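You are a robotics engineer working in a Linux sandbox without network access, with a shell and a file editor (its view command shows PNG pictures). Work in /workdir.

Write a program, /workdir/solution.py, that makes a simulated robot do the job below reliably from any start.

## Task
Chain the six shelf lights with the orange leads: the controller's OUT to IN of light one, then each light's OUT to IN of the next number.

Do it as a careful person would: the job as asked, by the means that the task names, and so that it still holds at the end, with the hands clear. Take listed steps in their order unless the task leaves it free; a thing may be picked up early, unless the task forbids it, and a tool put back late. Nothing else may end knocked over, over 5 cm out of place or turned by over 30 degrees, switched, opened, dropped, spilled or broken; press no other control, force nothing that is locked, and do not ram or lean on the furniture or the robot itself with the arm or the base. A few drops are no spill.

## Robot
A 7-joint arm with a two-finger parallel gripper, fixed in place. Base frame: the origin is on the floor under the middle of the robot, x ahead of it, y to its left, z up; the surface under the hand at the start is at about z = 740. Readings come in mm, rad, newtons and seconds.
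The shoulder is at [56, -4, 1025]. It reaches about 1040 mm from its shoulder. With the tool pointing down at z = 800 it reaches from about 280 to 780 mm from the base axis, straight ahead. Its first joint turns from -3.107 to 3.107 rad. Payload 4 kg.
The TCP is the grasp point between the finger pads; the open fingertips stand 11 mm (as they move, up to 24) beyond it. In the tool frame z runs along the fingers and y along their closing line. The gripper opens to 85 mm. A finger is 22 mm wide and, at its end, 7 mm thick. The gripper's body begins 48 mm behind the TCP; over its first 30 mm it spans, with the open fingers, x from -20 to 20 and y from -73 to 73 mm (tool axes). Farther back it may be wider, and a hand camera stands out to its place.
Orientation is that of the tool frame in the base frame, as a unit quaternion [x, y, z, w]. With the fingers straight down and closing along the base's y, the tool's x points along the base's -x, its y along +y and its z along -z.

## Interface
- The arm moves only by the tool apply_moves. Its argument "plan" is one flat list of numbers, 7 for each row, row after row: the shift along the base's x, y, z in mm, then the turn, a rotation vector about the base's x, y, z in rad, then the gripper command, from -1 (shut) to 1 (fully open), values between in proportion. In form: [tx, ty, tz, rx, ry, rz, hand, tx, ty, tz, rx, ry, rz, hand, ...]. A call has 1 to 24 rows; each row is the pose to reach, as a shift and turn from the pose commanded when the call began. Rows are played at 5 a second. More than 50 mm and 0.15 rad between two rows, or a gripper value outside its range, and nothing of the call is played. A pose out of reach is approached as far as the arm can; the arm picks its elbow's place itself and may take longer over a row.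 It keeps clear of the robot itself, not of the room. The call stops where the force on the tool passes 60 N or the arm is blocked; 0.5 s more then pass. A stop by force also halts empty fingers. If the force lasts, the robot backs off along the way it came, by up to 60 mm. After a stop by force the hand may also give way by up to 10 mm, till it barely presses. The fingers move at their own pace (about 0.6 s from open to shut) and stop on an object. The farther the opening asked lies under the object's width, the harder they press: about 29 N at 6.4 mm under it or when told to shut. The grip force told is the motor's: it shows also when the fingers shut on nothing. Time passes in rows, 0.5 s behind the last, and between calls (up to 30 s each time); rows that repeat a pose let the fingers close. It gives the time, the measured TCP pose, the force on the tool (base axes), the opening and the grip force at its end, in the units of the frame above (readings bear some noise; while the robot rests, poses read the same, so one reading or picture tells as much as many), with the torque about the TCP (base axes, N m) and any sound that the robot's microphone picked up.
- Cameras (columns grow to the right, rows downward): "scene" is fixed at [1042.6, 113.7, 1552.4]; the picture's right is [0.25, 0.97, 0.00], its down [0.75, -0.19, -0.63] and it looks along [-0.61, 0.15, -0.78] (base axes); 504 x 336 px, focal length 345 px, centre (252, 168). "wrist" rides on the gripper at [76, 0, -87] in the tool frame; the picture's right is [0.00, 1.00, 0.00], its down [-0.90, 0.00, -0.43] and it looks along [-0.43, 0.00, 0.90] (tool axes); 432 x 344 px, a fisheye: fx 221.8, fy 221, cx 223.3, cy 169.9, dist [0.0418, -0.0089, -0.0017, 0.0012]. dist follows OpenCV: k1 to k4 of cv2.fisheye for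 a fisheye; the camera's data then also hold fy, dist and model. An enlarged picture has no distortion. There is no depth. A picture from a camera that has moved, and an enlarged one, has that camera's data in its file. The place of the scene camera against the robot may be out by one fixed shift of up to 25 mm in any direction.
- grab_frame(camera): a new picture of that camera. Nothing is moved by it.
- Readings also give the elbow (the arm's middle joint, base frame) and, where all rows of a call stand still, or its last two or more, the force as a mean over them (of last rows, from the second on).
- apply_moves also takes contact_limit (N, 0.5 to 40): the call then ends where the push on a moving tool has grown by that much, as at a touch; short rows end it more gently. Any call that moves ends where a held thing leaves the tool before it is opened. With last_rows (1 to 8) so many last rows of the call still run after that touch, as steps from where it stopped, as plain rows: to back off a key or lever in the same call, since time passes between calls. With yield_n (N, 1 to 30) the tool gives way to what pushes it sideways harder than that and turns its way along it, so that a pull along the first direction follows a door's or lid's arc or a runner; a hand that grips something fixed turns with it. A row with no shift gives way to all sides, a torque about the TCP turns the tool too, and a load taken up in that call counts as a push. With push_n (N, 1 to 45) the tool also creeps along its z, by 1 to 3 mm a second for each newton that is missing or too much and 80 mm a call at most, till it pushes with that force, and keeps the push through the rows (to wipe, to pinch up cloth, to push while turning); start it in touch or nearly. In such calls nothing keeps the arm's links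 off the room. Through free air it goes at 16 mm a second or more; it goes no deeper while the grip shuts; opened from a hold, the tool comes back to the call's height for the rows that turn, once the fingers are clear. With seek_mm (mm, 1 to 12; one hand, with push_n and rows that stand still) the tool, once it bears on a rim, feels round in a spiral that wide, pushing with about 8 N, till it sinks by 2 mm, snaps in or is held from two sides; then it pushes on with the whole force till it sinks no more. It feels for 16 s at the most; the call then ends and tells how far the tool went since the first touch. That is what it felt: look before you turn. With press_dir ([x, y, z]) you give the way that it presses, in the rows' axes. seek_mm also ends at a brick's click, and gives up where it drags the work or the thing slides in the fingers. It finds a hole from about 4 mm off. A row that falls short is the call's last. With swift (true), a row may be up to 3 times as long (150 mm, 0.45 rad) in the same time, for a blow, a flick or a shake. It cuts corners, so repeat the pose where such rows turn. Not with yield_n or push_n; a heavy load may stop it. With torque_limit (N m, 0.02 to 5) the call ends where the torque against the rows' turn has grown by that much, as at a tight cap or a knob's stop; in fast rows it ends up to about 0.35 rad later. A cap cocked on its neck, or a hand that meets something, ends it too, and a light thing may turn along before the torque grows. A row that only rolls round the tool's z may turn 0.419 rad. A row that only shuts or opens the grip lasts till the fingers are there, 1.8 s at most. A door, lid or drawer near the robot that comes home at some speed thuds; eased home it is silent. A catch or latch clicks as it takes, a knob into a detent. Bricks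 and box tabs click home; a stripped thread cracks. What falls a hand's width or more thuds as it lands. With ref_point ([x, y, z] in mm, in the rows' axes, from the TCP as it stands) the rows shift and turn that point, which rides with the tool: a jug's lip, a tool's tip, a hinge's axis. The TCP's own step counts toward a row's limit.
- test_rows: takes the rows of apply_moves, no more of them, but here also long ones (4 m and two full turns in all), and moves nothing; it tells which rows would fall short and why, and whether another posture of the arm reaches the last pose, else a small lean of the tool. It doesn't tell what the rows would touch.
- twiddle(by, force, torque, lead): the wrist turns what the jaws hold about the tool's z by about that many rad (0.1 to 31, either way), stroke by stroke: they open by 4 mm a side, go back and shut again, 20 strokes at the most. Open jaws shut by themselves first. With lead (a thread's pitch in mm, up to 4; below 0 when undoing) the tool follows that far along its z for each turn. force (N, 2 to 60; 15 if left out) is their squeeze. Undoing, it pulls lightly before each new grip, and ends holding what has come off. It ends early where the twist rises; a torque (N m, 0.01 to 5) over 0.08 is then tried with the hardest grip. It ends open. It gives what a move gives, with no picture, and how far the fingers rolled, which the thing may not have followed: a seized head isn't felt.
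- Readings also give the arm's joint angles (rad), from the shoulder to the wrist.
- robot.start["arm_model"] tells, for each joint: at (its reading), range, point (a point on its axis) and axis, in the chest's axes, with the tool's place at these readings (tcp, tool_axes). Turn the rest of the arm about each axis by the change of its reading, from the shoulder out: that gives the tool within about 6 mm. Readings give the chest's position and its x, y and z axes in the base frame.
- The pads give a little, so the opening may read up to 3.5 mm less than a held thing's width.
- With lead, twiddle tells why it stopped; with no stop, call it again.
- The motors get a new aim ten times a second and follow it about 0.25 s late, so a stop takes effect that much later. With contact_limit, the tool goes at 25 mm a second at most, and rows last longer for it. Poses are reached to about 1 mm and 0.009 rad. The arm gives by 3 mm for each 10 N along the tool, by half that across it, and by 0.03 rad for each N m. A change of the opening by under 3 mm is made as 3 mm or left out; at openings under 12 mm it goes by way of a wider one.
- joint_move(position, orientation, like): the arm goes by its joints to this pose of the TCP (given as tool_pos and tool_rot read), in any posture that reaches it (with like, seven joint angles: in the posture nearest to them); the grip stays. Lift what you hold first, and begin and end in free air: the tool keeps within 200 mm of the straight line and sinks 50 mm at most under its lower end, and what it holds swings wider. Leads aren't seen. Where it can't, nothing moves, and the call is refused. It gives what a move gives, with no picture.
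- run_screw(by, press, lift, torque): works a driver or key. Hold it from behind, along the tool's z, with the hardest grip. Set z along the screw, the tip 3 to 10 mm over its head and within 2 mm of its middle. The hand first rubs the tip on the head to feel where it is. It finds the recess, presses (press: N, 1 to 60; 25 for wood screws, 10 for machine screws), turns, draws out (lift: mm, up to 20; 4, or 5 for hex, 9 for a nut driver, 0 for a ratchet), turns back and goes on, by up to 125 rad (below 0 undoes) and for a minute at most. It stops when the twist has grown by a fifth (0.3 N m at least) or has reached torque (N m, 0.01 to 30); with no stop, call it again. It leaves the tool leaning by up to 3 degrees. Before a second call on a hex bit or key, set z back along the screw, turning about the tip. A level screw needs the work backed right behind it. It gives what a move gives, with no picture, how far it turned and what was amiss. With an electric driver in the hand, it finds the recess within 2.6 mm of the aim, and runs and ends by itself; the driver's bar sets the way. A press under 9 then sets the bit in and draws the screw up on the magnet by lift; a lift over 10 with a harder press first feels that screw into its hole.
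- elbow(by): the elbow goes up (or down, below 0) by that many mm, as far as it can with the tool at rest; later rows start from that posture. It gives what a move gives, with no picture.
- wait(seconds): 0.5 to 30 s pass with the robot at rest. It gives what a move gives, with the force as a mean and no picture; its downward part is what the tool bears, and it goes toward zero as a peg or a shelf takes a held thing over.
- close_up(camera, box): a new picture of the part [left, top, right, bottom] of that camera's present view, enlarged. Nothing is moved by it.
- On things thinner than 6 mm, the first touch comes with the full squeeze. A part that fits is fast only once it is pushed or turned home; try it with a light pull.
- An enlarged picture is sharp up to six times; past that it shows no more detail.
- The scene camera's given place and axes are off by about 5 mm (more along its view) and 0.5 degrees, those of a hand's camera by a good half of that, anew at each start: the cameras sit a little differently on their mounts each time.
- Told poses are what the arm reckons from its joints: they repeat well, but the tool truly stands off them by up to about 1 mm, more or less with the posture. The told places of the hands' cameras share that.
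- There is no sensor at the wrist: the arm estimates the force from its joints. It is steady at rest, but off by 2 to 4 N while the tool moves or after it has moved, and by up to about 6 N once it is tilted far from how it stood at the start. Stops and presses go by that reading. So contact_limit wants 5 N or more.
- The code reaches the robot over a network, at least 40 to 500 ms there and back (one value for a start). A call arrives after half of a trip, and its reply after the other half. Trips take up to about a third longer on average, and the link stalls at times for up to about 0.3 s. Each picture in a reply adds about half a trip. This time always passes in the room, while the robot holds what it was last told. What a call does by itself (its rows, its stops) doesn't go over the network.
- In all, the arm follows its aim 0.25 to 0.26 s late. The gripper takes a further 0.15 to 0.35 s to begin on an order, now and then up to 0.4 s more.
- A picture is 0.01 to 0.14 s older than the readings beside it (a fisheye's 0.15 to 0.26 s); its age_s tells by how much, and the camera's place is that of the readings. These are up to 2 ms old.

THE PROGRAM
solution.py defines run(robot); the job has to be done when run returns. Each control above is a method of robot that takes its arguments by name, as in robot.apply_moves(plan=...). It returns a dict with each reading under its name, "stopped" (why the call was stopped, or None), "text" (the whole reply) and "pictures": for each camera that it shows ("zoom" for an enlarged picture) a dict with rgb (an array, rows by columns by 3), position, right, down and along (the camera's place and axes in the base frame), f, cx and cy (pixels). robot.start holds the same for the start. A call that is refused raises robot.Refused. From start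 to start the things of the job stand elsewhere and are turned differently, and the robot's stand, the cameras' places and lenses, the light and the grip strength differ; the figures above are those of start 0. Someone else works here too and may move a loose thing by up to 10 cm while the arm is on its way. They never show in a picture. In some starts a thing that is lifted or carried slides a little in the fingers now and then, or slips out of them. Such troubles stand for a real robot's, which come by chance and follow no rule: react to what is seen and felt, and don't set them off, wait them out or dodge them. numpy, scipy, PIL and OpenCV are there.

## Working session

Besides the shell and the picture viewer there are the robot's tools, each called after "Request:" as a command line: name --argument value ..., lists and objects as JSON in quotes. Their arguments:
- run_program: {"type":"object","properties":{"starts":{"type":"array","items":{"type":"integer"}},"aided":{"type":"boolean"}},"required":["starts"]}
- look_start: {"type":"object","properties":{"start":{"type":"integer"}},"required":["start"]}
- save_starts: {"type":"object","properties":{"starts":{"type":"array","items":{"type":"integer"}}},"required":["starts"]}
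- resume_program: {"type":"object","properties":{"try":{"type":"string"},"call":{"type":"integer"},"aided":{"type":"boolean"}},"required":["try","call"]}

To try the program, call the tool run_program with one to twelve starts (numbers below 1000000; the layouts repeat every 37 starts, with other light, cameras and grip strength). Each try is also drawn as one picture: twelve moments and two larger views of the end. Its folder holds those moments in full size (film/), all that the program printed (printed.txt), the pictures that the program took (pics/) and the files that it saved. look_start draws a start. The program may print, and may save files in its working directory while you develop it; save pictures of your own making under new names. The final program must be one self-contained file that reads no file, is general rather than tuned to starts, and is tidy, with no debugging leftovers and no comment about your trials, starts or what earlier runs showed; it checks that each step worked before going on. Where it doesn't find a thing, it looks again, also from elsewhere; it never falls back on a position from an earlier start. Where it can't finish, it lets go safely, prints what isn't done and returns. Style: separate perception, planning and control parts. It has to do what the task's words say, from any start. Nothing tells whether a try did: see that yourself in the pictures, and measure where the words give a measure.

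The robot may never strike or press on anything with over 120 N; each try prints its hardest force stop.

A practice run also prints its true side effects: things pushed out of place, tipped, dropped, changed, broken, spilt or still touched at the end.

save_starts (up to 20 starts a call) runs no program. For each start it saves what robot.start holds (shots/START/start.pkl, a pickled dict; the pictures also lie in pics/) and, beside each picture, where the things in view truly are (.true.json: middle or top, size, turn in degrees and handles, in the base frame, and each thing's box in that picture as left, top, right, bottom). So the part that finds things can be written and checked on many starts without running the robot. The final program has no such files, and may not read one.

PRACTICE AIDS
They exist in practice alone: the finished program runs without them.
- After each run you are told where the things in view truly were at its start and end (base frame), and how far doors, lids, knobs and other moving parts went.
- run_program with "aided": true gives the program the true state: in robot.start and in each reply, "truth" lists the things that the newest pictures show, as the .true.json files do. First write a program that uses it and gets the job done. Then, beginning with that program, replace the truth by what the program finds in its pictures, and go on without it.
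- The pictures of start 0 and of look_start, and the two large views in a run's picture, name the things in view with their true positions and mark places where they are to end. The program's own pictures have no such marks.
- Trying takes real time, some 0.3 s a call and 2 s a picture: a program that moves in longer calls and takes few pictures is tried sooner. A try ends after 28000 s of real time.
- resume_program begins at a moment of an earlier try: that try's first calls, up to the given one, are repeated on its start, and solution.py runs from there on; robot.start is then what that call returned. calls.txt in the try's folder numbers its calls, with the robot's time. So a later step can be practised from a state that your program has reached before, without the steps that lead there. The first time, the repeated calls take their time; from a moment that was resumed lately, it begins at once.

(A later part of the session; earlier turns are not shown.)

```bash
cd /workdir && cat src/40_leads.py && cat src/50_reach.py
```

```text
# --------------------------------------------------------------------------
# Perception: plugs and cords
# --------------------------------------------------------------------------

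class Outline:
    """The orange parts of a view, as a distance from their edge."""

    ORANGE, AMBER_HUE = 0.14, 0.445

    def __init__(self, view, board):
        self.view = view
        rgb = cv2.GaussianBlur(view.rgb, (0, 0), 0.5)
        self.size = np.array(rgb.shape[1::-1])
        rays = view.rays(np.stack(np.meshgrid(*map(np.arange, self.size)), axis=-1))
        self.sight = np.where(view.rgb.max(axis=2) > 0, board.sight(view.position, rays) + 5, 0)
        if view.hand:
            pose, gap = view.hand
            self.sight = np.minimum(self.sight, first_hit(pose.to_tool(view.position), rays @ pose.axes, HandShape.boxes(gap)))
        smooth = cv2.GaussianBlur(rgb, (0, 0), 0.8)
        amber = smooth[..., 1] - smooth[..., 2] > self.AMBER_HUE * (smooth[..., 0] - smooth[..., 2])
        lenses = board.lenses + 2 * UP - view.position
        at_lens = (norm(lenses) ** 2 - (rays @ lenses.T) ** 2 < (0.68 * LENS_DIAMETER) ** 2).any(axis=2)
        strength = np.where(amber & at_lens, 0, redness(rgb)).astype(np.float32)
        fine = (cv2.resize(strength, None, fx=3, fy=3) > self.ORANGE).astype(np.uint8)
        inward, outside = (cv2.distanceTransform(m, cv2.DIST_L2, cv2.DIST_MASK_PRECISE) for m in (fine, 1 - fine))
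        self.inside = cv2.blur(np.where(fine, inward - 0.5, 0.5 - outside), (3, 3))[1::3, 1::3] / 3

    def room(self, points):
        """Radius of the biggest ball round each point that looks all orange; NaN where it isn't seen."""
        pixels, pixel_size = self.view.project(points)
        within = np.clip(pixels, 0, self.size - 1)
        inside = ndimage.map_coordinates(self.inside, [within[..., 1], within[..., 0]], order=1)
        columns, rows = np.moveaxis(np.rint(within).astype(int), -1, 0)
        seen = (within == pixels).all(axis=-1) & (norm(points - self.view.position) < self.sight[rows, columns])
        return np.where(seen, inside * pixel_size, np.nan)

    def ridge_rays(self):
        """Rays through the middle lines of the orange parts."""
        ridge = (self.inside > 0.5) & (self.inside > cv2.dilate(self.inside, disc(3)) - 0.35)
        return self.view.rays(np.argwhere(ridge)[:, ::-1])


def sphere_directions(count):
    z = 1 - 2 * (np.arange(count) + 0.5) / count
    angle = np.arange(count) * np.pi * (3 - np.sqrt(5))
    return np.column_stack([np.sqrt(1 - z * z) * np.cos(angle), np.sqrt(1 - z * z) * np.sin(angle), z])


class PlugShape:
    """Probe points inside of a plug, and how far points lie from its outline."""

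    half = np.array([BODY_HALF + 0.25, BODY_HALF + 0.25, (BODY_FRONT - BODY_REAR) / 2]) - BODY_ROUNDING
    middle = np.array([0, 0, (BODY_FRONT + BODY_REAR) / 2])
    edges = [*itertools.product((-1, 1), (-1, 1), (-0.8, -0.3, 0.3, 0.8)), (1, 0, 1), (-1, 0, 1), (0, 1, 1), (0, -1, 1), (0, 0, 1)]
    probes = np.vstack([middle + half * edges, np.outer(TAIL_END + np.array([5, 2, -2, -6]), UP)])
    weights = np.where(np.arange(len(probes)) < len(edges), 1.0, 2.5)
    pin = np.outer([PIN_TIP - 6, PIN_TIP - 3, PIN_TIP], UP)
    tail = np.outer(TAIL_END + np.array([8, 5, 2, -2, -6]), UP)
    tail_radii = np.array([4.7, 4.15, 3.4, 2.4, 2.1])

    @classmethod
    def room(cls, points, sight):
        """Distance of points from the orange outline as seen along `sight`, all in the plug's axes."""
        normals = unit(np.cross(sight[..., None, :] + 1e-6, np.eye(3)))
        extent = np.abs(normals) @ cls.half
        body = (extent[..., None] - np.abs(normals @ (points - cls.middle).T)).min(axis=-2) + BODY_ROUNDING
        offsets = points - cls.tail[:, None]
        across = np.sqrt(np.maximum(norm(offsets) ** 2 - np.tensordot(sight, offsets, (-1, -1)) ** 2, 0))
        return np.maximum(body, (cls.tail_radii[:, None] - across).max(axis=-2))


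class Sighting:
    """Plugs and cords in space, rebuilt from views of the same place."""

    FAIR_FIT, WORST_FIT, WORST_DOUBT = 0.6, 1.0, 30.0

    def __init__(self, views, board):
        self.views, self.board = views, board
        self.outlines = [Outline(view, board) for view in views]
        self.eyes = np.array([view.position for view in views]).reshape(-1, 3)

    def rooms(self, points):
        return np.array([outline.room(points) for outline in self.outlines])

    def cloud(self, reach=230.0):
        """Points that look orange from all sides, and the thickness at each."""
        points, thickness = [np.zeros((0, 3))], [np.zeros(0)]
        heights = self.board.table + np.arange(0, reach, 2.0)
        for outline in self.outlines:
            rays, eye = outline.ridge_rays()[:, None], outline.view.position
            trials = eye + rays * (heights[:, None] - eye[2]) / np.minimum(rays[..., 2:], -0.05)
            rooms = self.rooms(trials)
            witnesses = np.isfinite(rooms).sum(axis=0)
            room = np.nan_to_num(rooms, nan=np.inf).min(axis=0)
            lying = heights < self.board.table + 2 * BODY_HALF + 4
            room[witnesses < np.where(lying, 2, min(3, max(2, len(self.views))))] = -1
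            peak = (room > 0.6) & (room == ndimage.maximum_filter1d(room, 9, axis=1))
            points.append(trials[peak])
            thickness.append(room[peak])
        return np.concatenate(points), np.concatenate(thickness)

    def compare(self, probes, centres, axes):
        """The room seen and the room expected at the probes, by view, trial plug and probe."""
        sight = np.einsum("vki,kij->vkj", unit(centres - self.eyes[:, None]), axes)
        points = centres[:, :, None] + probes @ axes.transpose(0, 2, 1)
        return np.array([o.room(p) for o, p in zip(self.outlines, points)]), PlugShape.room(probes, sight)

    def misfits(self, centres, axes):
        """How badly trial plugs match: missing orange counts in full, orange round about less so."""
        errors = np.subtract(*self.compare(PlugShape.probes, centres, axes))
        seen = np.isfinite(errors)
        costs = np.nan_to_num(np.where(errors < 0, np.minimum(-errors, 5), np.minimum(errors, 1.0)))
        mean = (costs * PlugShape.weights).sum(axis=(0, 2)) / np.maximum(seen.sum(axis=(0, 2)), 1)
        at_pin, expected = self.compare(PlugShape.pin, centres, axes)
        stray = np.nan_to_num(np.clip(at_pin - np.maximum(expected, -2), 0, 2)).mean(axis=(0, 2))
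        in_view = np.average(seen, 2, PlugShape.weights).sum(axis=0) >= min(1.75, 0.6 * len(self.views))
        return np.where(in_view, mean + 0.1 * stray, np.inf)

    def refined(self, guesses, rounds=14, hold=(0.0,) * 6):
        """Trial plugs, each moved to where its outline matches best.  Every view may be off
        by a little.  `hold` is the stiffness with which shift and turn stay at the guess."""
        count = len(self.views)
        start, start_axes = np.array([g.centre for g in guesses]), np.array([g.axes for g in guesses])
        stiffness = np.r_[hold, np.full(3 * count, 2.0 if count > 1 else 1e6)]
        damping = np.r_[[0.15] * 3, [25.0] * 3, np.zeros(3 * count)]
        x = np.zeros((len(guesses), len(stiffness)))

        def posed(x):
            return start + x[:, :3] + x[:, 6:].reshape(-1, count, 3).swapaxes(0, 1), turn(x[:, 3:6]) @ start_axes

        def errors_at(x):
            return np.subtract(*self.compare(PlugShape.probes, *posed(x))).swapaxes(0, 1)

        for scale in np.geomspace(2.0, 0.6, rounds):
            errors = errors_at(x)
            nudges = np.eye(6, x.shape[1]) * np.repeat([0.3, 0.02], 3)[:, None]
            slopes = np.nan_to_num(np.stack([(errors_at(x + h) - errors) / h.sum() for h in nudges], axis=-1))
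            own = slopes[..., None, :3] * np.eye(count)[:, None, :, None]
            slopes = np.concatenate([slopes, own.reshape(*errors.shape, -1)], axis=-1).reshape(len(x), -1, x.shape[1])
            errors = np.nan_to_num(errors).reshape(len(x), -1, 1)
            weighted = (slopes * (1 + (errors / scale) ** 2) ** np.where(errors > 0, -1.5, -0.5)).swapaxes(1, 2)
            x = x - np.linalg.solve(weighted @ slopes + np.diag(stiffness + damping),
                                    weighted @ errors + (stiffness * x)[..., None])[..., 0]
        centres, axes = posed(x)
        misfits = self.misfits(centres, axes) + 0.04 * (x[:, 6:] ** 2).sum(axis=1) / count
        return sorted(map(Plug, start + x[:, :3], axes, misfits), key=lambda plug: plug.misfit)

    def plug_at(self, seed):
        """The plug that best explains a thick spot."""
        directions = sphere_directions(400)
        shifts = np.array([-9.0, -6, -3, 0, 3, 6, 9])
        stations = np.array([-27, -21, -17, -12, -7, 0, 7, 11, 17, 20.0])
        profile = np.array([2, 2.8, 3.9, 5, 6.5, 6.5, 6, 2, -1, -1])
        points = seed + directions[:, None, None] * (shifts[:, None] + stations)[..., None]
        errors = np.nan_to_num(self.rooms(points) - profile)
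        costs = np.where(errors < 0, np.minimum(-errors, 6) * (profile > 0), 0.4 * np.minimum(errors, 3)).sum(axis=(0, 3))
        guesses = []
        for _ in range(6):
            i, j = np.unravel_index(costs.argmin(), costs.shape)
            guesses += [Plug.along(seed + shifts[j] * directions[i], directions[i], roll * DEG) for roll in (0, 30, 60)]
            costs[directions @ directions[i] > 0.85] = np.inf
        if seed[2] < self.board.table + 3 * BODY_HALF:
            guesses += [Plug.along(level(seed) + UP * (self.board.table + BODY_HALF), way) for way in ring(np.zeros(3), 1, 10)]
        return self.refined(self.refined(guesses, rounds=6)[:5])[0]

    def plug_in(self, socket):
        """The plug that stands in a socket, or None."""
        plug = self.refined([seated_plug(socket, roll * DEG) for roll in (0, 30, 60)], hold=(0.3, 0.3, 0.1, 100, 100, 0))[0]
        offset = plug.centre - seated_plug(socket).centre
        stands = norm(level(offset)) < 3.5 and abs(offset[2]) < 9 and plug.direction[2] < -0.96
        return plug if stands and plug.misfit < 1.3 and not self.refutes(body_points([plug]), 4.0) else None

    def shows(self, points):
        return np.isfinite(self.rooms(points)).sum(axis=0) >= 2

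    def refutes(self, points, room=-2.5):
        """Whether points of a thing turn out not to be orange."""
        return np.sum((self.rooms(points) < room).sum(axis=0) >= min(2, len(self.views))) >= 2

    def plugs(self, known=()):
        """The plugs in view, apart from those that are known."""
        found = []
        points, thickness = self.cloud()
        seeds = points[np.argsort(-thickness)[:np.sum(thickness > 4.6)]]
        seeds = seeds[nearest_distance(seeds, body_points(known)) > 10]
        while len(seeds) and len(found) < 40:
            found.append(self.plug_at(seeds[0]))
            explained = body_points(found[-1:] if found[-1].misfit < self.FAIR_FIT else [])
            seeds = seeds[(nearest_distance(seeds, explained) > 10) & (norm(seeds - seeds[0]) > 6)]
        kept = []
        for plug in sorted(found, key=lambda plug: plug.misfit):
            apart = nearest_distance(body_points([plug]), body_points([*kept, *known])).min() > 9
            if plug.misfit < self.WORST_FIT and apart and self.board.clearance(plug.centre) > 1:
                kept.append(plug)
        return kept

    def cords_from(self, plug, others, step=6.0, beam=200):
        """Follow a plug's cord; give the likeliest way to each other plug that it may lead to."""
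        bends = np.array([[0, 0]] + [size * heading((i + size * 3) * np.pi / 4)[:2] for size in (0.12, 0.28, 0.55) for i in range(8)])
        bend_costs = 5.0 * norm(bends) ** 2
        paths, ways, costs = plug.point(TAIL_END)[None, None], -plug.direction[None], np.zeros(1)
        best = {}
        for length in np.arange(step, 1.15 * CORD_LENGTH, step):
            side = unit(np.cross(ways, [0.01, 0.02, 1]))
            turned = unit(ways[:, None] + bends @ np.stack([side, np.cross(ways, side)], axis=1))
            points = (paths[:, -1:] + step * turned).reshape(-1, 3)
            lack = np.nan_to_num(np.clip(0.8 * CORD_RADIUS - self.rooms(points), 0, 5), nan=1.0)
            totals = (costs[:, None] + bend_costs).ravel() + 0.5 * (lack ** 2).mean(axis=0)
            order = np.argsort(totals)[:6 * beam]
            cells = np.rint(points[order] / 2) @ [1e3, 1e6, 1e9] + np.rint(turned.reshape(-1, 3)[order] * 4) @ [1, 10, 100]
            order = order[np.sort(np.unique(cells, return_index=True)[1])][:beam]
            totals[order] += 0.2 * np.clip(1 - self.board.clearance(points[order]), 0, 5) ** 2
            paths = np.concatenate([paths[order // len(bends)], points[order, None]], axis=1)
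            ways, costs = turned.reshape(-1, 3)[order], totals[order]
            for k, other in enumerate(others if length > 0.8 * CORD_LENGTH else []):
                offset = other.point(TAIL_END) - paths[:, -1]
                ahead = offset @ other.direction
                miss = norm(offset - np.clip(ahead, 0, step)[:, None] * other.direction)
                doubts = costs + 0.3 * miss ** 2 + 6 * (1 - ways @ other.direction) + ((length + ahead - CORD_LENGTH) / 8) ** 2
                if other is not plug and doubts.min() < (best[k].doubt if k in best else self.WORST_DOUBT):
                    best[k] = Lead((plug, other), paths[doubts.argmin()], doubts.min())
            if costs.min() > self.WORST_DOUBT:
                break
        return [lead for lead in best.values() if self.shows(lead.cord).mean() > 0.75]

    def leads(self, plugs):
        """Pair plugs up by their cords."""
        options = sorted((lead for plug in plugs for lead in self.cords_from(plug, plugs)), key=lambda lead: lead.doubt)
        leads = []
        for option in options:
            if not any(a is b for lead in leads for a in lead.plugs for b in option.plugs):
                leads.append(option)
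        return leads


def settled(plug, board):
    """A plug that seems to lie flat on the table, put exactly so."""
    if abs(plug.centre[2] - board.table - BODY_HALF) > 2.8 or abs(plug.direction[2]) > 0.2:
        return plug
    flat = Plug.along(level(plug.centre) + UP * (board.table + BODY_HALF), level(plug.direction))
    return Plug(flat.centre, flat.axes, plug.misfit)


def orange_spots(view, board):
    """Places on the table round the board where a view shows orange."""
    grid = plan_grid(level(board.middle) + UP * (board.table + BODY_HALF), heading(0), 750, 750, 1.5)
    rgb = view.colours(grid)
    spots = grid[(redness(rgb) > 0.16) & (warmth(rgb) > 0.33) & (rgb[..., 1] > 1.2 * rgb[..., 2])]
    return spots[(board.distance_beside(spots) > 0) & (board.distance_beside(spots) < 400)]


def biggest_patch(spots, reach=210.0):
    """The biggest group of spots that hang together, as far as one look can take it in."""
    cells = np.unique(np.rint(spots / 10), axis=0) * 10
    labels = connected_components(norm(cells[:, None] - cells) < 45)[1]
    patch = cells[labels == np.bincount(labels).argmax()]
    end = patch[norm(patch - patch.mean(axis=0)).argmax()]
    within = norm(patch[:, None] - patch) < reach
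    return patch[within[np.argmax(within.sum(axis=1) * (norm(patch - end) < reach))]]


class Bench:
    """What is known of the leads: the plugs that stand in the sockets, in the order of the board's
    sockets, the leads that have been traced, and the loose plugs of the last look that have not."""

    def __init__(self, board):
        self.board = board
        self.standing = [None] * len(board.sockets)
        self.leads, self.strays = [], []

    def socket_of(self, plug):
        """The number of the socket that a plug stands in, or None."""
        near = [i for i, other in enumerate(self.standing) if other and norm(other.centre - plug.centre) < 10]
        return near[0] if near else None

    def lead_from(self, socket):
        """The lead that begins in the socket with that number, or None."""
        both_ways = (way for lead in self.leads for way in (lead, lead.reversed()))
        return next((lead for lead in both_ways if self.socket_of(lead.plugs[0]) == socket), None)

    def is_joined(self, link):
        lead = self.lead_from(2 * link)
        return lead is not None and self.socket_of(lead.plugs[1]) == 2 * link + 1

    @property
    def loose(self):
        return [lead for lead in self.leads if all(self.socket_of(plug) is None for plug in lead.plugs)]

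    def update(self, sighting):
        joined = {link: self.lead_from(2 * link) for link in range(len(self.board.links)) if self.is_joined(link)}
        for i, socket in enumerate(self.board.sockets):
            if sighting.shows(body_points([seated_plug(socket)])).all():
                self.standing[i] = sighting.plug_in(socket)
        joined = {link: lead for link, lead in joined.items() if all(self.standing[2 * link:2 * link + 2])}
        anchors = [plug for i, plug in enumerate(self.standing) if plug and i // 2 not in joined]
        free = [settled(plug, self.board) for plug in sighting.plugs([plug for plug in self.standing if plug])]
        leads = sighting.leads(anchors + free)
        for link, lead in joined.items():
            leads += sighting.cords_from(self.standing[2 * link], [self.standing[2 * link + 1]]) or [lead]
        for lead in self.leads:
            renewed = nearest_distance(body_points(lead.plugs), body_points([p for new in leads for p in new.plugs])).min() < 6
            if not renewed and not sighting.refutes(lead.points):
                leads.append(lead)
        self.leads = leads
        traced = body_points([plug for lead in leads for plug in lead.plugs])
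        self.strays = [plug for plug in free if nearest_distance(plug.centre, traced) > 8 and plug.misfit < Sighting.FAIR_FIT]

    def obstacles(self, taken=None, leads=None):
        """Everything but the plug that is to be taken and the part of its cord that moves with it."""
        leads = self.leads if leads is None else leads
        plugs = [p for lead in leads for p in lead.plugs if self.socket_of(p) is None] + self.strays + [p for p in self.standing if p]
        if taken:
            plugs = [plug for plug in plugs if norm(plug.centre - taken.centre) > 8]
        return Obstacles(self.board, plugs, [lead.cord for lead in leads if taken not in lead.plugs])


# --------------------------------------------------------------------------
# Planning: reach and viewpoints
# --------------------------------------------------------------------------

def reach_margin(pose):
    """How far a pose lies inside of the arm's reach with the elbow up, in mm."""
    arm = pose.position - WRIST_TO_TCP * pose.axes[:, 2] - SHOULDER
    span = norm(arm)
    margin = min(UPPER_ARM + FOREARM - 8 - span, span - 290)
    if margin < 0:
        return margin
    along = (span ** 2 + UPPER_ARM ** 2 - FOREARM ** 2) / (2 * span)
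    lift = unit(UP - unit(arm) * arm[2] / span)
    elbow = unit(arm) * along + lift * np.sqrt(UPPER_ARM ** 2 - along ** 2)
    bend = np.arccos(np.clip(unit(arm - elbow) @ pose.axes[:, 2], -1, 1))
    return min(margin, 200 * (WRIST_BEND_LIMIT - bend))


def drawn_in(pose, margin=15.0):
    """A pose, moved toward or away from the robot till it is within reach."""
    shifts = sorted(np.arange(-300, 101, 10), key=abs)
    poses = (pose.shifted(shift * heading(outward(pose.position))) for shift in shifts)
    return next((near for near in poses if reach_margin(near) > margin), pose)


def aiming_pose(eye, target, azimuth):
    """The hand camera at `eye`, with the target amid the part of its view that is free of fingers."""
    ahead, aside, rise = turn(-UP * azimuth) @ unit(target - eye)
    return Pose.placing(CAMERA_AT, eye, azimuth, np.arcsin(ahead) + CAMERA_PITCH - 16 * DEG, np.arctan2(aside, -rise))


def viewpoints(target, eye_height, count=3, spread=22 * DEG, phase=0.0, twists=(0.0,)):
    """Poses on a cone round a target; the cone leans toward the robot as far as reach demands."""
    out, best = outward(target), []
    for lean in np.array([0, 4, -4, 8, -8, 12, -12, 16, -16, 20, 24, 28, 32, 36, 40, 44]) * DEG:
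        poses = []
        for i in range(count):
            across = heading(phase + np.pi + 2 * np.pi * i / count) * [0.8, 1, 0]
            way = turn(UP * out) @ turn([0, -lean, 0]) @ (UP + np.tan(spread) * across)
            eye = target + way * (eye_height - target[2]) / way[2]
            pose = aiming_pose(eye, target, out + twists[i % len(twists)])
            if reach_margin(pose) > 10 and norm(level(pose.position)) > 270:
                poses.append(pose)
        best = max(best, poses, key=len)
        if len(best) == count:
            break
    return best


def ring(middle, radius, count=12):
    return np.array([middle + radius * heading(2 * np.pi * i / count) for i in range(count)])
```

```bash
cd /workdir && cat src/55_plan.py && cat src/60_arm.py
```

```text
# --------------------------------------------------------------------------
# Planning: grips and ways
# --------------------------------------------------------------------------

GRIP_GAP, OPEN_GAPS = 2 * BODY_HALF, (28.0, 21.0)
HOVER = 12.0
BEND_LENGTH = 30.0


class Obstacles:
    """What the hand should keep clear of.  Cords in the air give way, so they cost little."""

    def __init__(self, board, plugs, cords):
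        self.board = board
        cord = np.concatenate([np.zeros((0, 3)), *cords])
        stiff = np.reshape([plug.point(np.array([-17.0, -8, 0, 8, 15])) for plug in plugs], (-1, 3))
        seated = nearest_distance(level(stiff), level(board.sockets)) < 5
        self.points = np.vstack([cord, stiff])
        self.radii = np.r_[np.full(len(cord), CORD_RADIUS), np.tile([4.0, 7, 7, 7, 4], len(plugs))]
        self.weights = np.r_[np.where(board.clearance(cord) < 8, 0.3, 0.03), np.where(seated, 3.0, 0.7)]

    def overlap(self, distances, margin):
        return self.weights @ np.clip(self.radii + margin - distances, 0, 20)

    def cost(self, pose, gap, held=None):
        """How much the hand at a pose, with the plug that it holds, is in the way of things."""
        skin = HandShape.skin(gap)
        points = pose.to_base(skin)
        low = points[:, 2] < self.board.top + 5
        if np.any(self.board.clearance(points[low]) < np.where(skin[low, 2] > 0, 0.4, 3.0)):
            return np.inf
        boxes = HandShape.boxes(gap)
        local = pose.to_tool(self.points)
        distances = box_distance(local[:, None] - boxes.mean(axis=1), np.ptp(boxes, axis=1) / 2).min(axis=1)
        if held:
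            along = np.clip((local - held.centre) @ held.direction, TAIL_END - 25, PIN_TIP)
            distances = np.minimum(distances, norm(local - held.point(along)) - BODY_HALF)
        return self.overlap(distances, 2.0)

    def way_cost(self, poses, held):
        """The worst moment of a way, the arm's reach included."""
        dense = densify(poses, 22, 0.3)
        strain = max(map(strain_of, dense))
        return strain if strain == np.inf else strain + max(self.cost(pose, GRIP_GAP, held) for pose in dense)


def strain_of(pose):
    """A cost that grows toward the limits of the arm's reach and of its last joint."""
    margin = reach_margin(pose)
    twist = abs(pose.azimuth - outward(pose.position))
    if margin < 0 or twist > 190 * DEG:
        return np.inf
    return 1.5 * max(0.0, 1 - margin / 25) + 3 * (max(0.0, twist - 140 * DEG) / (40 * DEG)) ** 2


@dataclass
class Grip:
    """A way to take a plug.  `slant` is the angle between the pin and the fingers."""
    plug: Plug
    pose: Pose
    gap: float
    slant: float
    cost: float

    @property
    def held(self):
        """The plug in the tool frame, once the fingers have squared it up."""
        return Plug(self.pose.to_tool(self.plug.centre), turn([0, self.slant, 0]))

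    def backed(self, distance):
        return self.pose.shifted(distance * unit(UP - self.pose.axes[:, 2]))


def gripping_pose(plug, roll, slant, depth):
    """The fingertips reach `depth` past the plug's axis and leave the front of its body free."""
    frame = Plug.along(plug.centre, plug.direction, roll + np.pi).axes
    above = FINGERTIP * np.sin(slant) + FINGER_HALF_WIDTH * np.cos(slant) - depth
    ahead = BODY_FRONT - 4 - FINGERTIP * np.cos(slant) - FINGER_HALF_WIDTH * np.sin(slant)
    return Pose.from_axes(plug.centre + frame @ [above, 0, ahead], frame @ turn([0, -slant, 0]), outward(plug.centre))


def grips_of(plug, obstacles):
    """The best grip of a plug for each slant, cheapest first."""
    steep = plug.direction[2] < -0.85
    rolls = np.arange(-180, 180, 15) if steep else np.arange(-45, 46, 15)
    best = []
    for slant in np.array([15, 22, 30, 35, 42, 50]) * DEG:
        options = []
        for roll, depth in itertools.product(rolls * DEG, (12.0, 8.0, 5.0, 3.0)):
            pose = gripping_pose(plug, roll, slant, depth)
            skew = np.arccos(np.clip(np.abs(pose.axes[:, 1] @ plug.axes[:, :2]).max(), 0, 1))
            cost = (strain_of(pose) + (skew / (25 * DEG)) ** 4 + (pose.roll / (25 * DEG)) ** 2
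                    + 12 / depth ** 2 + 0.6 * ((slant - 35 * DEG) / (15 * DEG)) ** 2)
            if cost < 12 and pose.axes[2, 2] < -0.45:
                options += [Grip(plug, pose, gap, slant, cost + extra) for gap, extra in zip(OPEN_GAPS, (0, 0.7))]
        cheapest = None
        for grip in sorted(options, key=lambda grip: grip.cost):
            if cheapest and cheapest.cost <= grip.cost:
                break
            grip.cost += obstacles.cost(grip.pose, GRIP_GAP)
            if grip.cost < np.inf:
                grip.cost += max(obstacles.cost(grip.backed(distance), grip.gap) for distance in (0, 12, 30, 60))
            if grip.cost < (cheapest.cost if cheapest else np.inf):
                cheapest = grip
        best += [cheapest] if cheapest else []
    return sorted(best, key=lambda grip: grip.cost)


def plugging_pose(held, tip, azimuth):
    """The pose in which the held plug points straight down, with its pin's tip at a place."""
    return Pose.placing(held.point(PIN_TIP), tip, azimuth, -np.arctan2(held.direction[0], held.direction[2]))


def leans_at(socket, held, obstacles):
    """The azimuths at which a plug can be pushed into a socket, each with its cost."""
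    leans = []
    for azimuth in outward(socket) + np.arange(-180, 181, 12) * DEG:
        poses = [plugging_pose(held, socket + UP * height, azimuth) for height in (-PIN_LENGTH, 25)]
        cost = max(map(strain_of, poses))
        if cost < np.inf:
            cost += max(obstacles.cost(pose, OPEN_GAPS[1]) for pose in poses)
        if cost < np.inf:
            leans.append((azimuth, cost))
    return leans


def cord_needed(first, second):
    """The length of cord that joins two plugs without a sharp bend."""
    chord = second.point(TAIL_END) - first.point(TAIL_END)
    cosines = np.array([-first.direction @ unit(chord), second.direction @ unit(chord)])
    return norm(chord) + np.sum(1.6 * BEND_LENGTH * (1 - np.sqrt((1 + np.clip(cosines, -1, 1)) / 2)))


def arch_cost(azimuth, picked_at, lying, final):
    """How much the cord is twisted and wound round the hand as a lead's second plug goes in.
    `lying` and `final` are this plug's bearings from the first one."""
    final = wrap(final, lying)
    twist = azimuth - picked_at + wrap(picked_at - lying) + 2 * (lying - final)
    return 1.5 * (twist / (100 * DEG)) ** 2 + 1.5 * (wrap(azimuth - final) / (100 * DEG)) ** 4 + abs(lying - final) / (70 * DEG)


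@dataclass
class Plan:
    """Take a plug, carry it along `way` and push it into a socket from the way's end."""
    grip: Grip
    way: list
    socket: np.ndarray
    cost: float
    trailing: np.ndarray = None


def closing_way(grip, anchor, socket, azimuth, height):
    """Swing a lead's loose plug round its seated one to a socket, `height` above the lights."""
    held, end = grip.held, plugging_pose(grip.held, socket + UP * HOVER, azimuth)
    start, goal = level(grip.plug.centre - anchor.centre), level(socket - anchor.centre)
    way = [grip.pose.shifted(20 * UP - 8 * unit(start))]
    for share in np.linspace(0, 1, 5):
        angles = grip.pose.toward(end, share).angles
        side = heading(bearing(start) + share * wrap(bearing(goal) - bearing(start)))
        hub = level(anchor.centre) + UP * (socket[2] + height + PIN_TIP)
        widest = norm(goal) + (1 - share) * (max(norm(start) - 25, min(norm(start), 100)) - norm(goal))
        poses = (Pose.placing(held.centre, hub + side * (widest - less), *angles) for less in np.arange(0, 1 + 90 * (1 - share), 10))
        way.append(next((pose for pose in poses if cord_needed(anchor, held.in_base(pose)) < CORD_LENGTH - 20), None))
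    return None if None in way else way + [end]


def closing_plans(lead, socket, obstacles):
    """Plans that bring the second plug of a lead, whose first one is seated, into a socket."""
    anchor, plug = lead.plugs
    lying, final = bearing(plug.centre - anchor.centre), bearing(socket - anchor.centre)
    options = [(grip.cost + cost + arch_cost(azimuth, grip.pose.azimuth, lying, final), grip, azimuth)
               for grip in grips_of(plug, obstacles) for azimuth, cost in leans_at(socket, grip.held, obstacles)]
    plans = []
    for cost, grip, azimuth in sorted(options, key=lambda option: option[0]):
        ways = [(closing_way(grip, anchor, socket, azimuth, height), height) for height in (22, 55, 90, 125)]
        rated = [Plan(grip, way, socket, cost + 0.6 * obstacles.way_cost(way, grip.held) + height / 150) for way, height in ways if way]
        plans += sorted((plan for plan in rated if plan.cost < np.inf), key=lambda plan: plan.cost)[:1]
        if len(plans) == 16:
            break
    return sorted(plans, key=lambda plan: plan.cost)


TRAIL = 218.0
HANG = CORD_LENGTH - 2 * BEND_LENGTH + PIN_TIP - TAIL_END


def landing_way(held, socket, azimuth, spot):
    """Set the hanging plug of a lead down at a spot and draw the held one from there to a socket."""
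    stem = PIN_TIP - TAIL_END
    start = level(spot) + 2 * BEND_LENGTH * heading(azimuth)
    tips = [start + UP * (spot[2] + HANG - stem + 35), start + UP * (spot[2] + HANG - stem - 4)]
    for share in (0.35, 0.65, 0.85):
        place = start + share * (level(socket) - start)
        rise = np.sqrt(max((HANG + 4) ** 2 - norm(place - level(spot)) ** 2, 0)) - stem
        tips.append(place + UP * np.clip(spot[2] + rise, socket[2] + HOVER + 10, tips[-1][2]))
    return [plugging_pose(held, tip, azimuth) for tip in [*tips, socket + UP * HOVER]]


def landing_spots(socket, board, table, obstacles):
    """Places on the table where the far plug of a lead that is plugged into a socket can be left."""
    spots = []
    for angle in np.arange(0, 360, 8) * DEG:
        spot = level(socket) + TRAIL * heading(angle) + UP * board.table
        plug = Plug.along(spot - 17 * heading(angle) + 15 * UP, heading(angle) - 0.8 * UP)
        margin, beside = table.margin(spot)[0], board.distance_beside(plug.centre)
        if margin < 15 or beside < 8:
            continue
        pose = gripping_pose(plug, 0, 35 * DEG, 8)
        shares = np.linspace(0.1, 1, 20)[:, None]
        cord = socket + shares * (plug.centre - socket) + UP * (35 * (1 - shares) + 55 * np.sin(np.pi * shares ** 0.7))
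        crossing = obstacles.overlap(nearest_distance(level(obstacles.points), level(cord)), 10)
        cost = (strain_of(pose) + min(obstacles.cost(pose, OPEN_GAPS[0]), 10) + min(crossing, 4)
                + 3 * max(0, 1 - margin / 55) + 3 * max(0, 1 - beside / 32))
        if cost < np.inf:
            spots.append((spot, pose.azimuth, cost))
    return spots


def landings(link, held, board, table, obstacles):
    """Ways to begin a link: cost, the socket to begin with, the hand's way and the far plug's place."""
    options = []
    for first, second in (link, link[::-1]):
        slim = Plug(np.array([-2.0, 0, 17]), turn([0, 18 * DEG, 0]))
        closings = leans_at(second, held, obstacles) + [(a, cost + 1) for a, cost in leans_at(second, slim, obstacles)]
        leans = leans_at(first, held, obstacles)
        for spot, lying, spot_cost in landing_spots(first, board, table, obstacles) if closings else []:
            closing = min(cost + arch_cost(azimuth, lying, lying, bearing(second - first)) for azimuth, cost in closings)
            rated = [(spot_cost + closing + cost + 2 * (wrap(azimuth + np.pi - lying) / (100 * DEG)) ** 4, first, azimuth, spot)
                     for azimuth, cost in leans]
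            options += sorted(rated, key=lambda option: option[0])[:4]
    found = []
    for cost, socket, azimuth, spot in sorted(options, key=lambda option: option[0])[:60]:
        way = landing_way(held, socket, azimuth, spot)
        found.append((cost + 0.6 * obstacles.way_cost(way, held), socket, way, spot))
    return [option for option in found if option[0] < np.inf]


def detour(start, goal, board):
    """The corners by which a hanging plug gets round the board."""
    corners = list(level(board.corners(35)))
    routes = [[], *([corner] for corner in corners), *map(list, itertools.permutations(corners, 2))]

    def length(route):
        points = np.array([level(start), *route, level(goal)])
        samples = np.linspace(points[:-1], points[1:], 20)
        return norm(np.diff(points, axis=0)).sum() + 20 * max(0, -board.distance_beside(samples).min())

    return min(routes, key=length)


def hanging_way(grip, lead, end, board, table):
    """Lift a lead by one plug till it hangs free over the table, and carry it to where its landing begins."""
    height = end.position[2] + 12
    places = plan_grid(grip.plug.centre, heading(0), 300, 300, 20).reshape(-1, 3)
    costs = (norm(places - grip.plug.centre) + nearest_distance(level(places), level(lead.points))
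             + 6 * np.maximum(45 - board.distance_beside(places), 0) + 4 * np.maximum(90 - table.margin(places), 0))
    poses = (Pose(level(place) + UP * height, grip.pose.azimuth, min(grip.pose.tilt, 25 * DEG)) for place in places[np.argsort(costs)])
    lifted = next((pose for pose in poses if reach_margin(pose) > 25), end)
    places = np.array([level(lifted.position), *detour(lifted.position, end.position, board), level(end.position)])
    shares = np.cumsum(norm(np.diff(places, axis=0)) + 1)
    turning = [Pose(place + UP * height, *lifted.toward(end, (share / shares[-1]) ** 2).angles)
               for place, share in zip(places[1:-1], shares)]
    raised = grip.pose.shifted(30 * UP)
    return [raised] + [drawn_in(pose, 12) for pose in densify([raised, lifted, *turning, end], 130, 0.7)[:-1]]


def opening_plans(link, choices, board, table, standing):
    """Plans that bring a plug of a loose lead into one of a link's sockets.  `choices` lists for each
    plug its lead, the obstacles round it and the points of the other loose leads; `standing`
    are the obstacles on the board."""
    by_slant, options = {}, []
    for lead, obstacles, others in choices:
        nearness = nearest_distance(lead.cord, others)
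        tangle = 2 * np.any(nearness < 8) + 3 * np.any(nearness[:len(nearness) // 3] < 8)
        for grip in grips_of(lead.plugs[0], obstacles)[:2]:
            if grip.slant not in by_slant:
                by_slant[grip.slant] = landings(link, grip.held, board, table, standing)
            rated = [(grip.cost + tangle + cost + 4 * max(0, 1 - nearest_distance(spot, others) / 45)
                      + norm(spot - grip.plug.centre) / 150 + abs(way[0].azimuth - grip.pose.azimuth) / (200 * DEG),
                      grip, lead, socket, way[0].azimuth, spot) for cost, socket, way, spot in by_slant[grip.slant]]
            options += sorted(rated, key=lambda option: option[0])[:5]
    plans = []
    for cost, grip, lead, socket, azimuth, spot in sorted(options, key=lambda option: option[0])[:40]:
        landing = landing_way(grip.held, socket, azimuth, spot)
        way = hanging_way(grip, lead, landing[0], board, table) + landing
        strain = max(map(strain_of, densify(way[:1 - len(landing)], 50, 0.3)))
        if strain < np.inf:
            plans.append(Plan(grip, way, socket, cost + 0.5 * strain, spot))
    return sorted(plans, key=lambda plan: plan.cost)


# --------------------------------------------------------------------------
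# Control: arm and camera
# --------------------------------------------------------------------------

class Arm:
    """Moves the tool along lists of poses and keeps the newest readings."""

    MAX_ROWS = 24

    def __init__(self, robot):
        self.robot = robot
        self.opening = FULL_GAP
        start = robot.start
        self.note(start, outward(np.array(start["tool_pos"])) + start["joint angles"][6])

    def note(self, reply, azimuth_near):
        self.reply = reply
        axes = Rotation.from_quat(reply["tool_rot"]).as_matrix()
        self.pose = Pose.from_axes(reply["tool_pos"], axes, azimuth_near)
        self.gap = reply["finger_gap"]
        self.force = np.array(reply["ft_force"], float)
        return reply

    def rows(self, poses):
        rows, last = [], np.zeros(3)
        for pose in poses:
            short = Rotation.from_matrix(pose.axes @ self.pose.axes.T).as_rotvec()
            last = min(short, short - 2 * np.pi * unit(short), key=lambda w: norm(w - last))
            rows.append([*(pose.position - self.pose.position), *last, 2 * self.opening / FULL_GAP - 1])
        return np.round(rows, 4)

    def play(self, poses, **options):
        reply = self.robot.apply_moves(plan=self.rows(poses).ravel().tolist(), **options)
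        return self.note(reply, (self.pose.azimuth + poses[-1].azimuth) / 2)

    def follow(self, poses, step=35.0, settle=0, **options):
        """Go through the poses; tell whether the last one was reached."""
        todo = densify([self.pose, *poses], step, 0.115) + [poses[-1]] * settle
        while todo:
            turns = norm(self.rows(todo[:self.MAX_ROWS])[:, 3:6])
            count = int(np.argmax(turns > 1.8)) or len(turns)
            reply = self.play(todo[:count], **options)
            if reply["stopped"] or not self.is_at(todo[count - 1]):
                return False
            todo = todo[count:]
        return True

    def is_at(self, pose):
        angle = Rotation.from_matrix(pose.axes @ self.pose.axes.T).magnitude()
        return norm(pose.position - self.pose.position) < 8 and angle < 0.03

    def can_follow(self, poses):
        dense = densify([self.pose, *poses], 250, 0.4)
        while len(dense) > self.MAX_ROWS:
            states = np.array([np.r_[pose.position, 200 * pose.angles] for pose in [self.pose, *dense]])
            steps = norm(np.diff(states, axis=0))
            del dense[np.argmin(1.1 * (steps[1:] + steps[:-1]) - norm(states[2:] - states[:-2]))]
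        try:
            return "would fall short" not in self.robot.test_rows(plan=self.rows(dense).ravel().tolist())["text"]
        except self.robot.Refused:
            return False

    def set_opening(self, opening):
        if opening != self.opening:
            self.opening = opening
            self.play([self.pose] * 2)

    def reposture(self, pose):
        """Go to a pose in free air by the joints, ending with the elbow up."""
        base = outward(pose.position)
        posture = [base, 0.6, 0.0, 1.4, 0.0, 1.1, float(np.clip(pose.azimuth - base, -3, 3))]
        try:
            reply = self.robot.joint_move(position=pose.position.tolist(), like=posture,
                                          orientation=Rotation.from_matrix(pose.axes).as_quat().tolist())
        except self.robot.Refused:
            return False
        self.note(reply, pose.azimuth)
        return self.is_at(pose)

    def travel(self, pose, settle=0):
        """Move the empty hand between poses that are high above the work."""
        if self.can_follow([pose]) and self.follow([pose], settle=settle):
            return True
        return self.reposture(pose) and self.follow([pose], settle=settle)


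class HandCamera:
    """Takes enlarged pictures of chosen places with the camera on the hand."""

    FREE_VIEW = np.array([[-1.0, -0.88], [1.0, 0.15]])

    def __init__(self, arm):
        self.arm = arm
        self.lens = arm.robot.grab_frame(camera="wrist")["pictures"]["wrist"]
        self.mount, self.white = np.zeros(6), np.ones(3)
        told = View(self.lens)
        self.place, self.axes = arm.pose.to_tool(told.position), arm.pose.axes.T @ told.axes

    def slopes(self, points):
        local = (self.arm.pose.to_tool(points) - self.place) @ self.axes - self.mount[:3]
        return local[..., :2] / np.maximum(local[..., 2:], 1.0)

    def square(self, middle, half):
        corners = fisheye_pixels(self.lens, middle + half * np.array([[-1, -1], [1, -1], [-1, 1], [1, 1]]))
        xs, ys = np.sort(np.clip(corners, 0, self.lens["rgb"].shape[1::-1]), axis=0).T
        box = [int(xs[1]), int(ys[1]), int(np.ceil(xs[2])), int(np.ceil(ys[2]))]
        return self.arm.robot.close_up(camera="wrist", box=box)["pictures"]["zoom"]

    def detail(self, point, radius):
        """A view of what lies within a radius of a point, fingers and all."""
        depth = (self.arm.pose.to_tool(point) - self.place) @ self.axes[:, 2]
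        return View(self.square(self.slopes(point), radius / depth), self.mount, self.white, (self.arm.pose, self.arm.gap))

    def cover(self, points):
        """A view of the given points, as far as the open fingers leave them free."""
        slopes = self.slopes(points)
        low, high = np.clip([slopes.min(axis=0), slopes.max(axis=0)], *self.FREE_VIEW)
        width, height = np.maximum(high - low, 0.2)
        count = 2 if width > max(0.9, 1.2 * height) else 1
        half = max(width / count + 0.04, height) / 2
        middle = (low + high) / 2
        shifts = (np.arange(count) - (count - 1) / 2) * width / count
        picture = stitch([self.square(middle + [shift, 0], half) for shift in shifts])
        last_row = int(picture["cy"] + picture["f"] * self.FREE_VIEW[1, 1])
        return View({**picture, "rgb": picture["rgb"][:max(last_row, 8)]}, self.mount, self.white)

    def tour(self, poses, points):
        """Views of the given points from each of the poses that can be reached."""
        self.arm.opening = FULL_GAP
        return [self.cover(points) for pose in poses if self.arm.travel(pose, settle=2)]


class SceneCamera:
    """Takes enlarged pictures of chosen places with the fixed camera."""

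    def __init__(self, arm):
        self.arm = arm
        self.mount, self.white = np.zeros(6), np.ones(3)
        self.whole = self.overview()

    def overview(self):
        return View(self.arm.robot.grab_frame(camera="scene")["pictures"]["scene"], self.mount, self.white)

    def cover(self, points):
        pixels = View(self.whole.picture, self.mount).project(points)[0]
        size = np.array(self.whole.rgb.shape[1::-1])
        low = np.clip(np.floor(pixels.min(axis=0)), 0, size - 24)
        high = np.clip(np.ceil(pixels.max(axis=0)), low + 24, size)
        picture = self.arm.robot.close_up(camera="scene", box=[int(v) for v in (*low, *high)])["pictures"]["zoom"]
        return View(picture, self.mount, self.white, (self.arm.pose, self.arm.gap))
```

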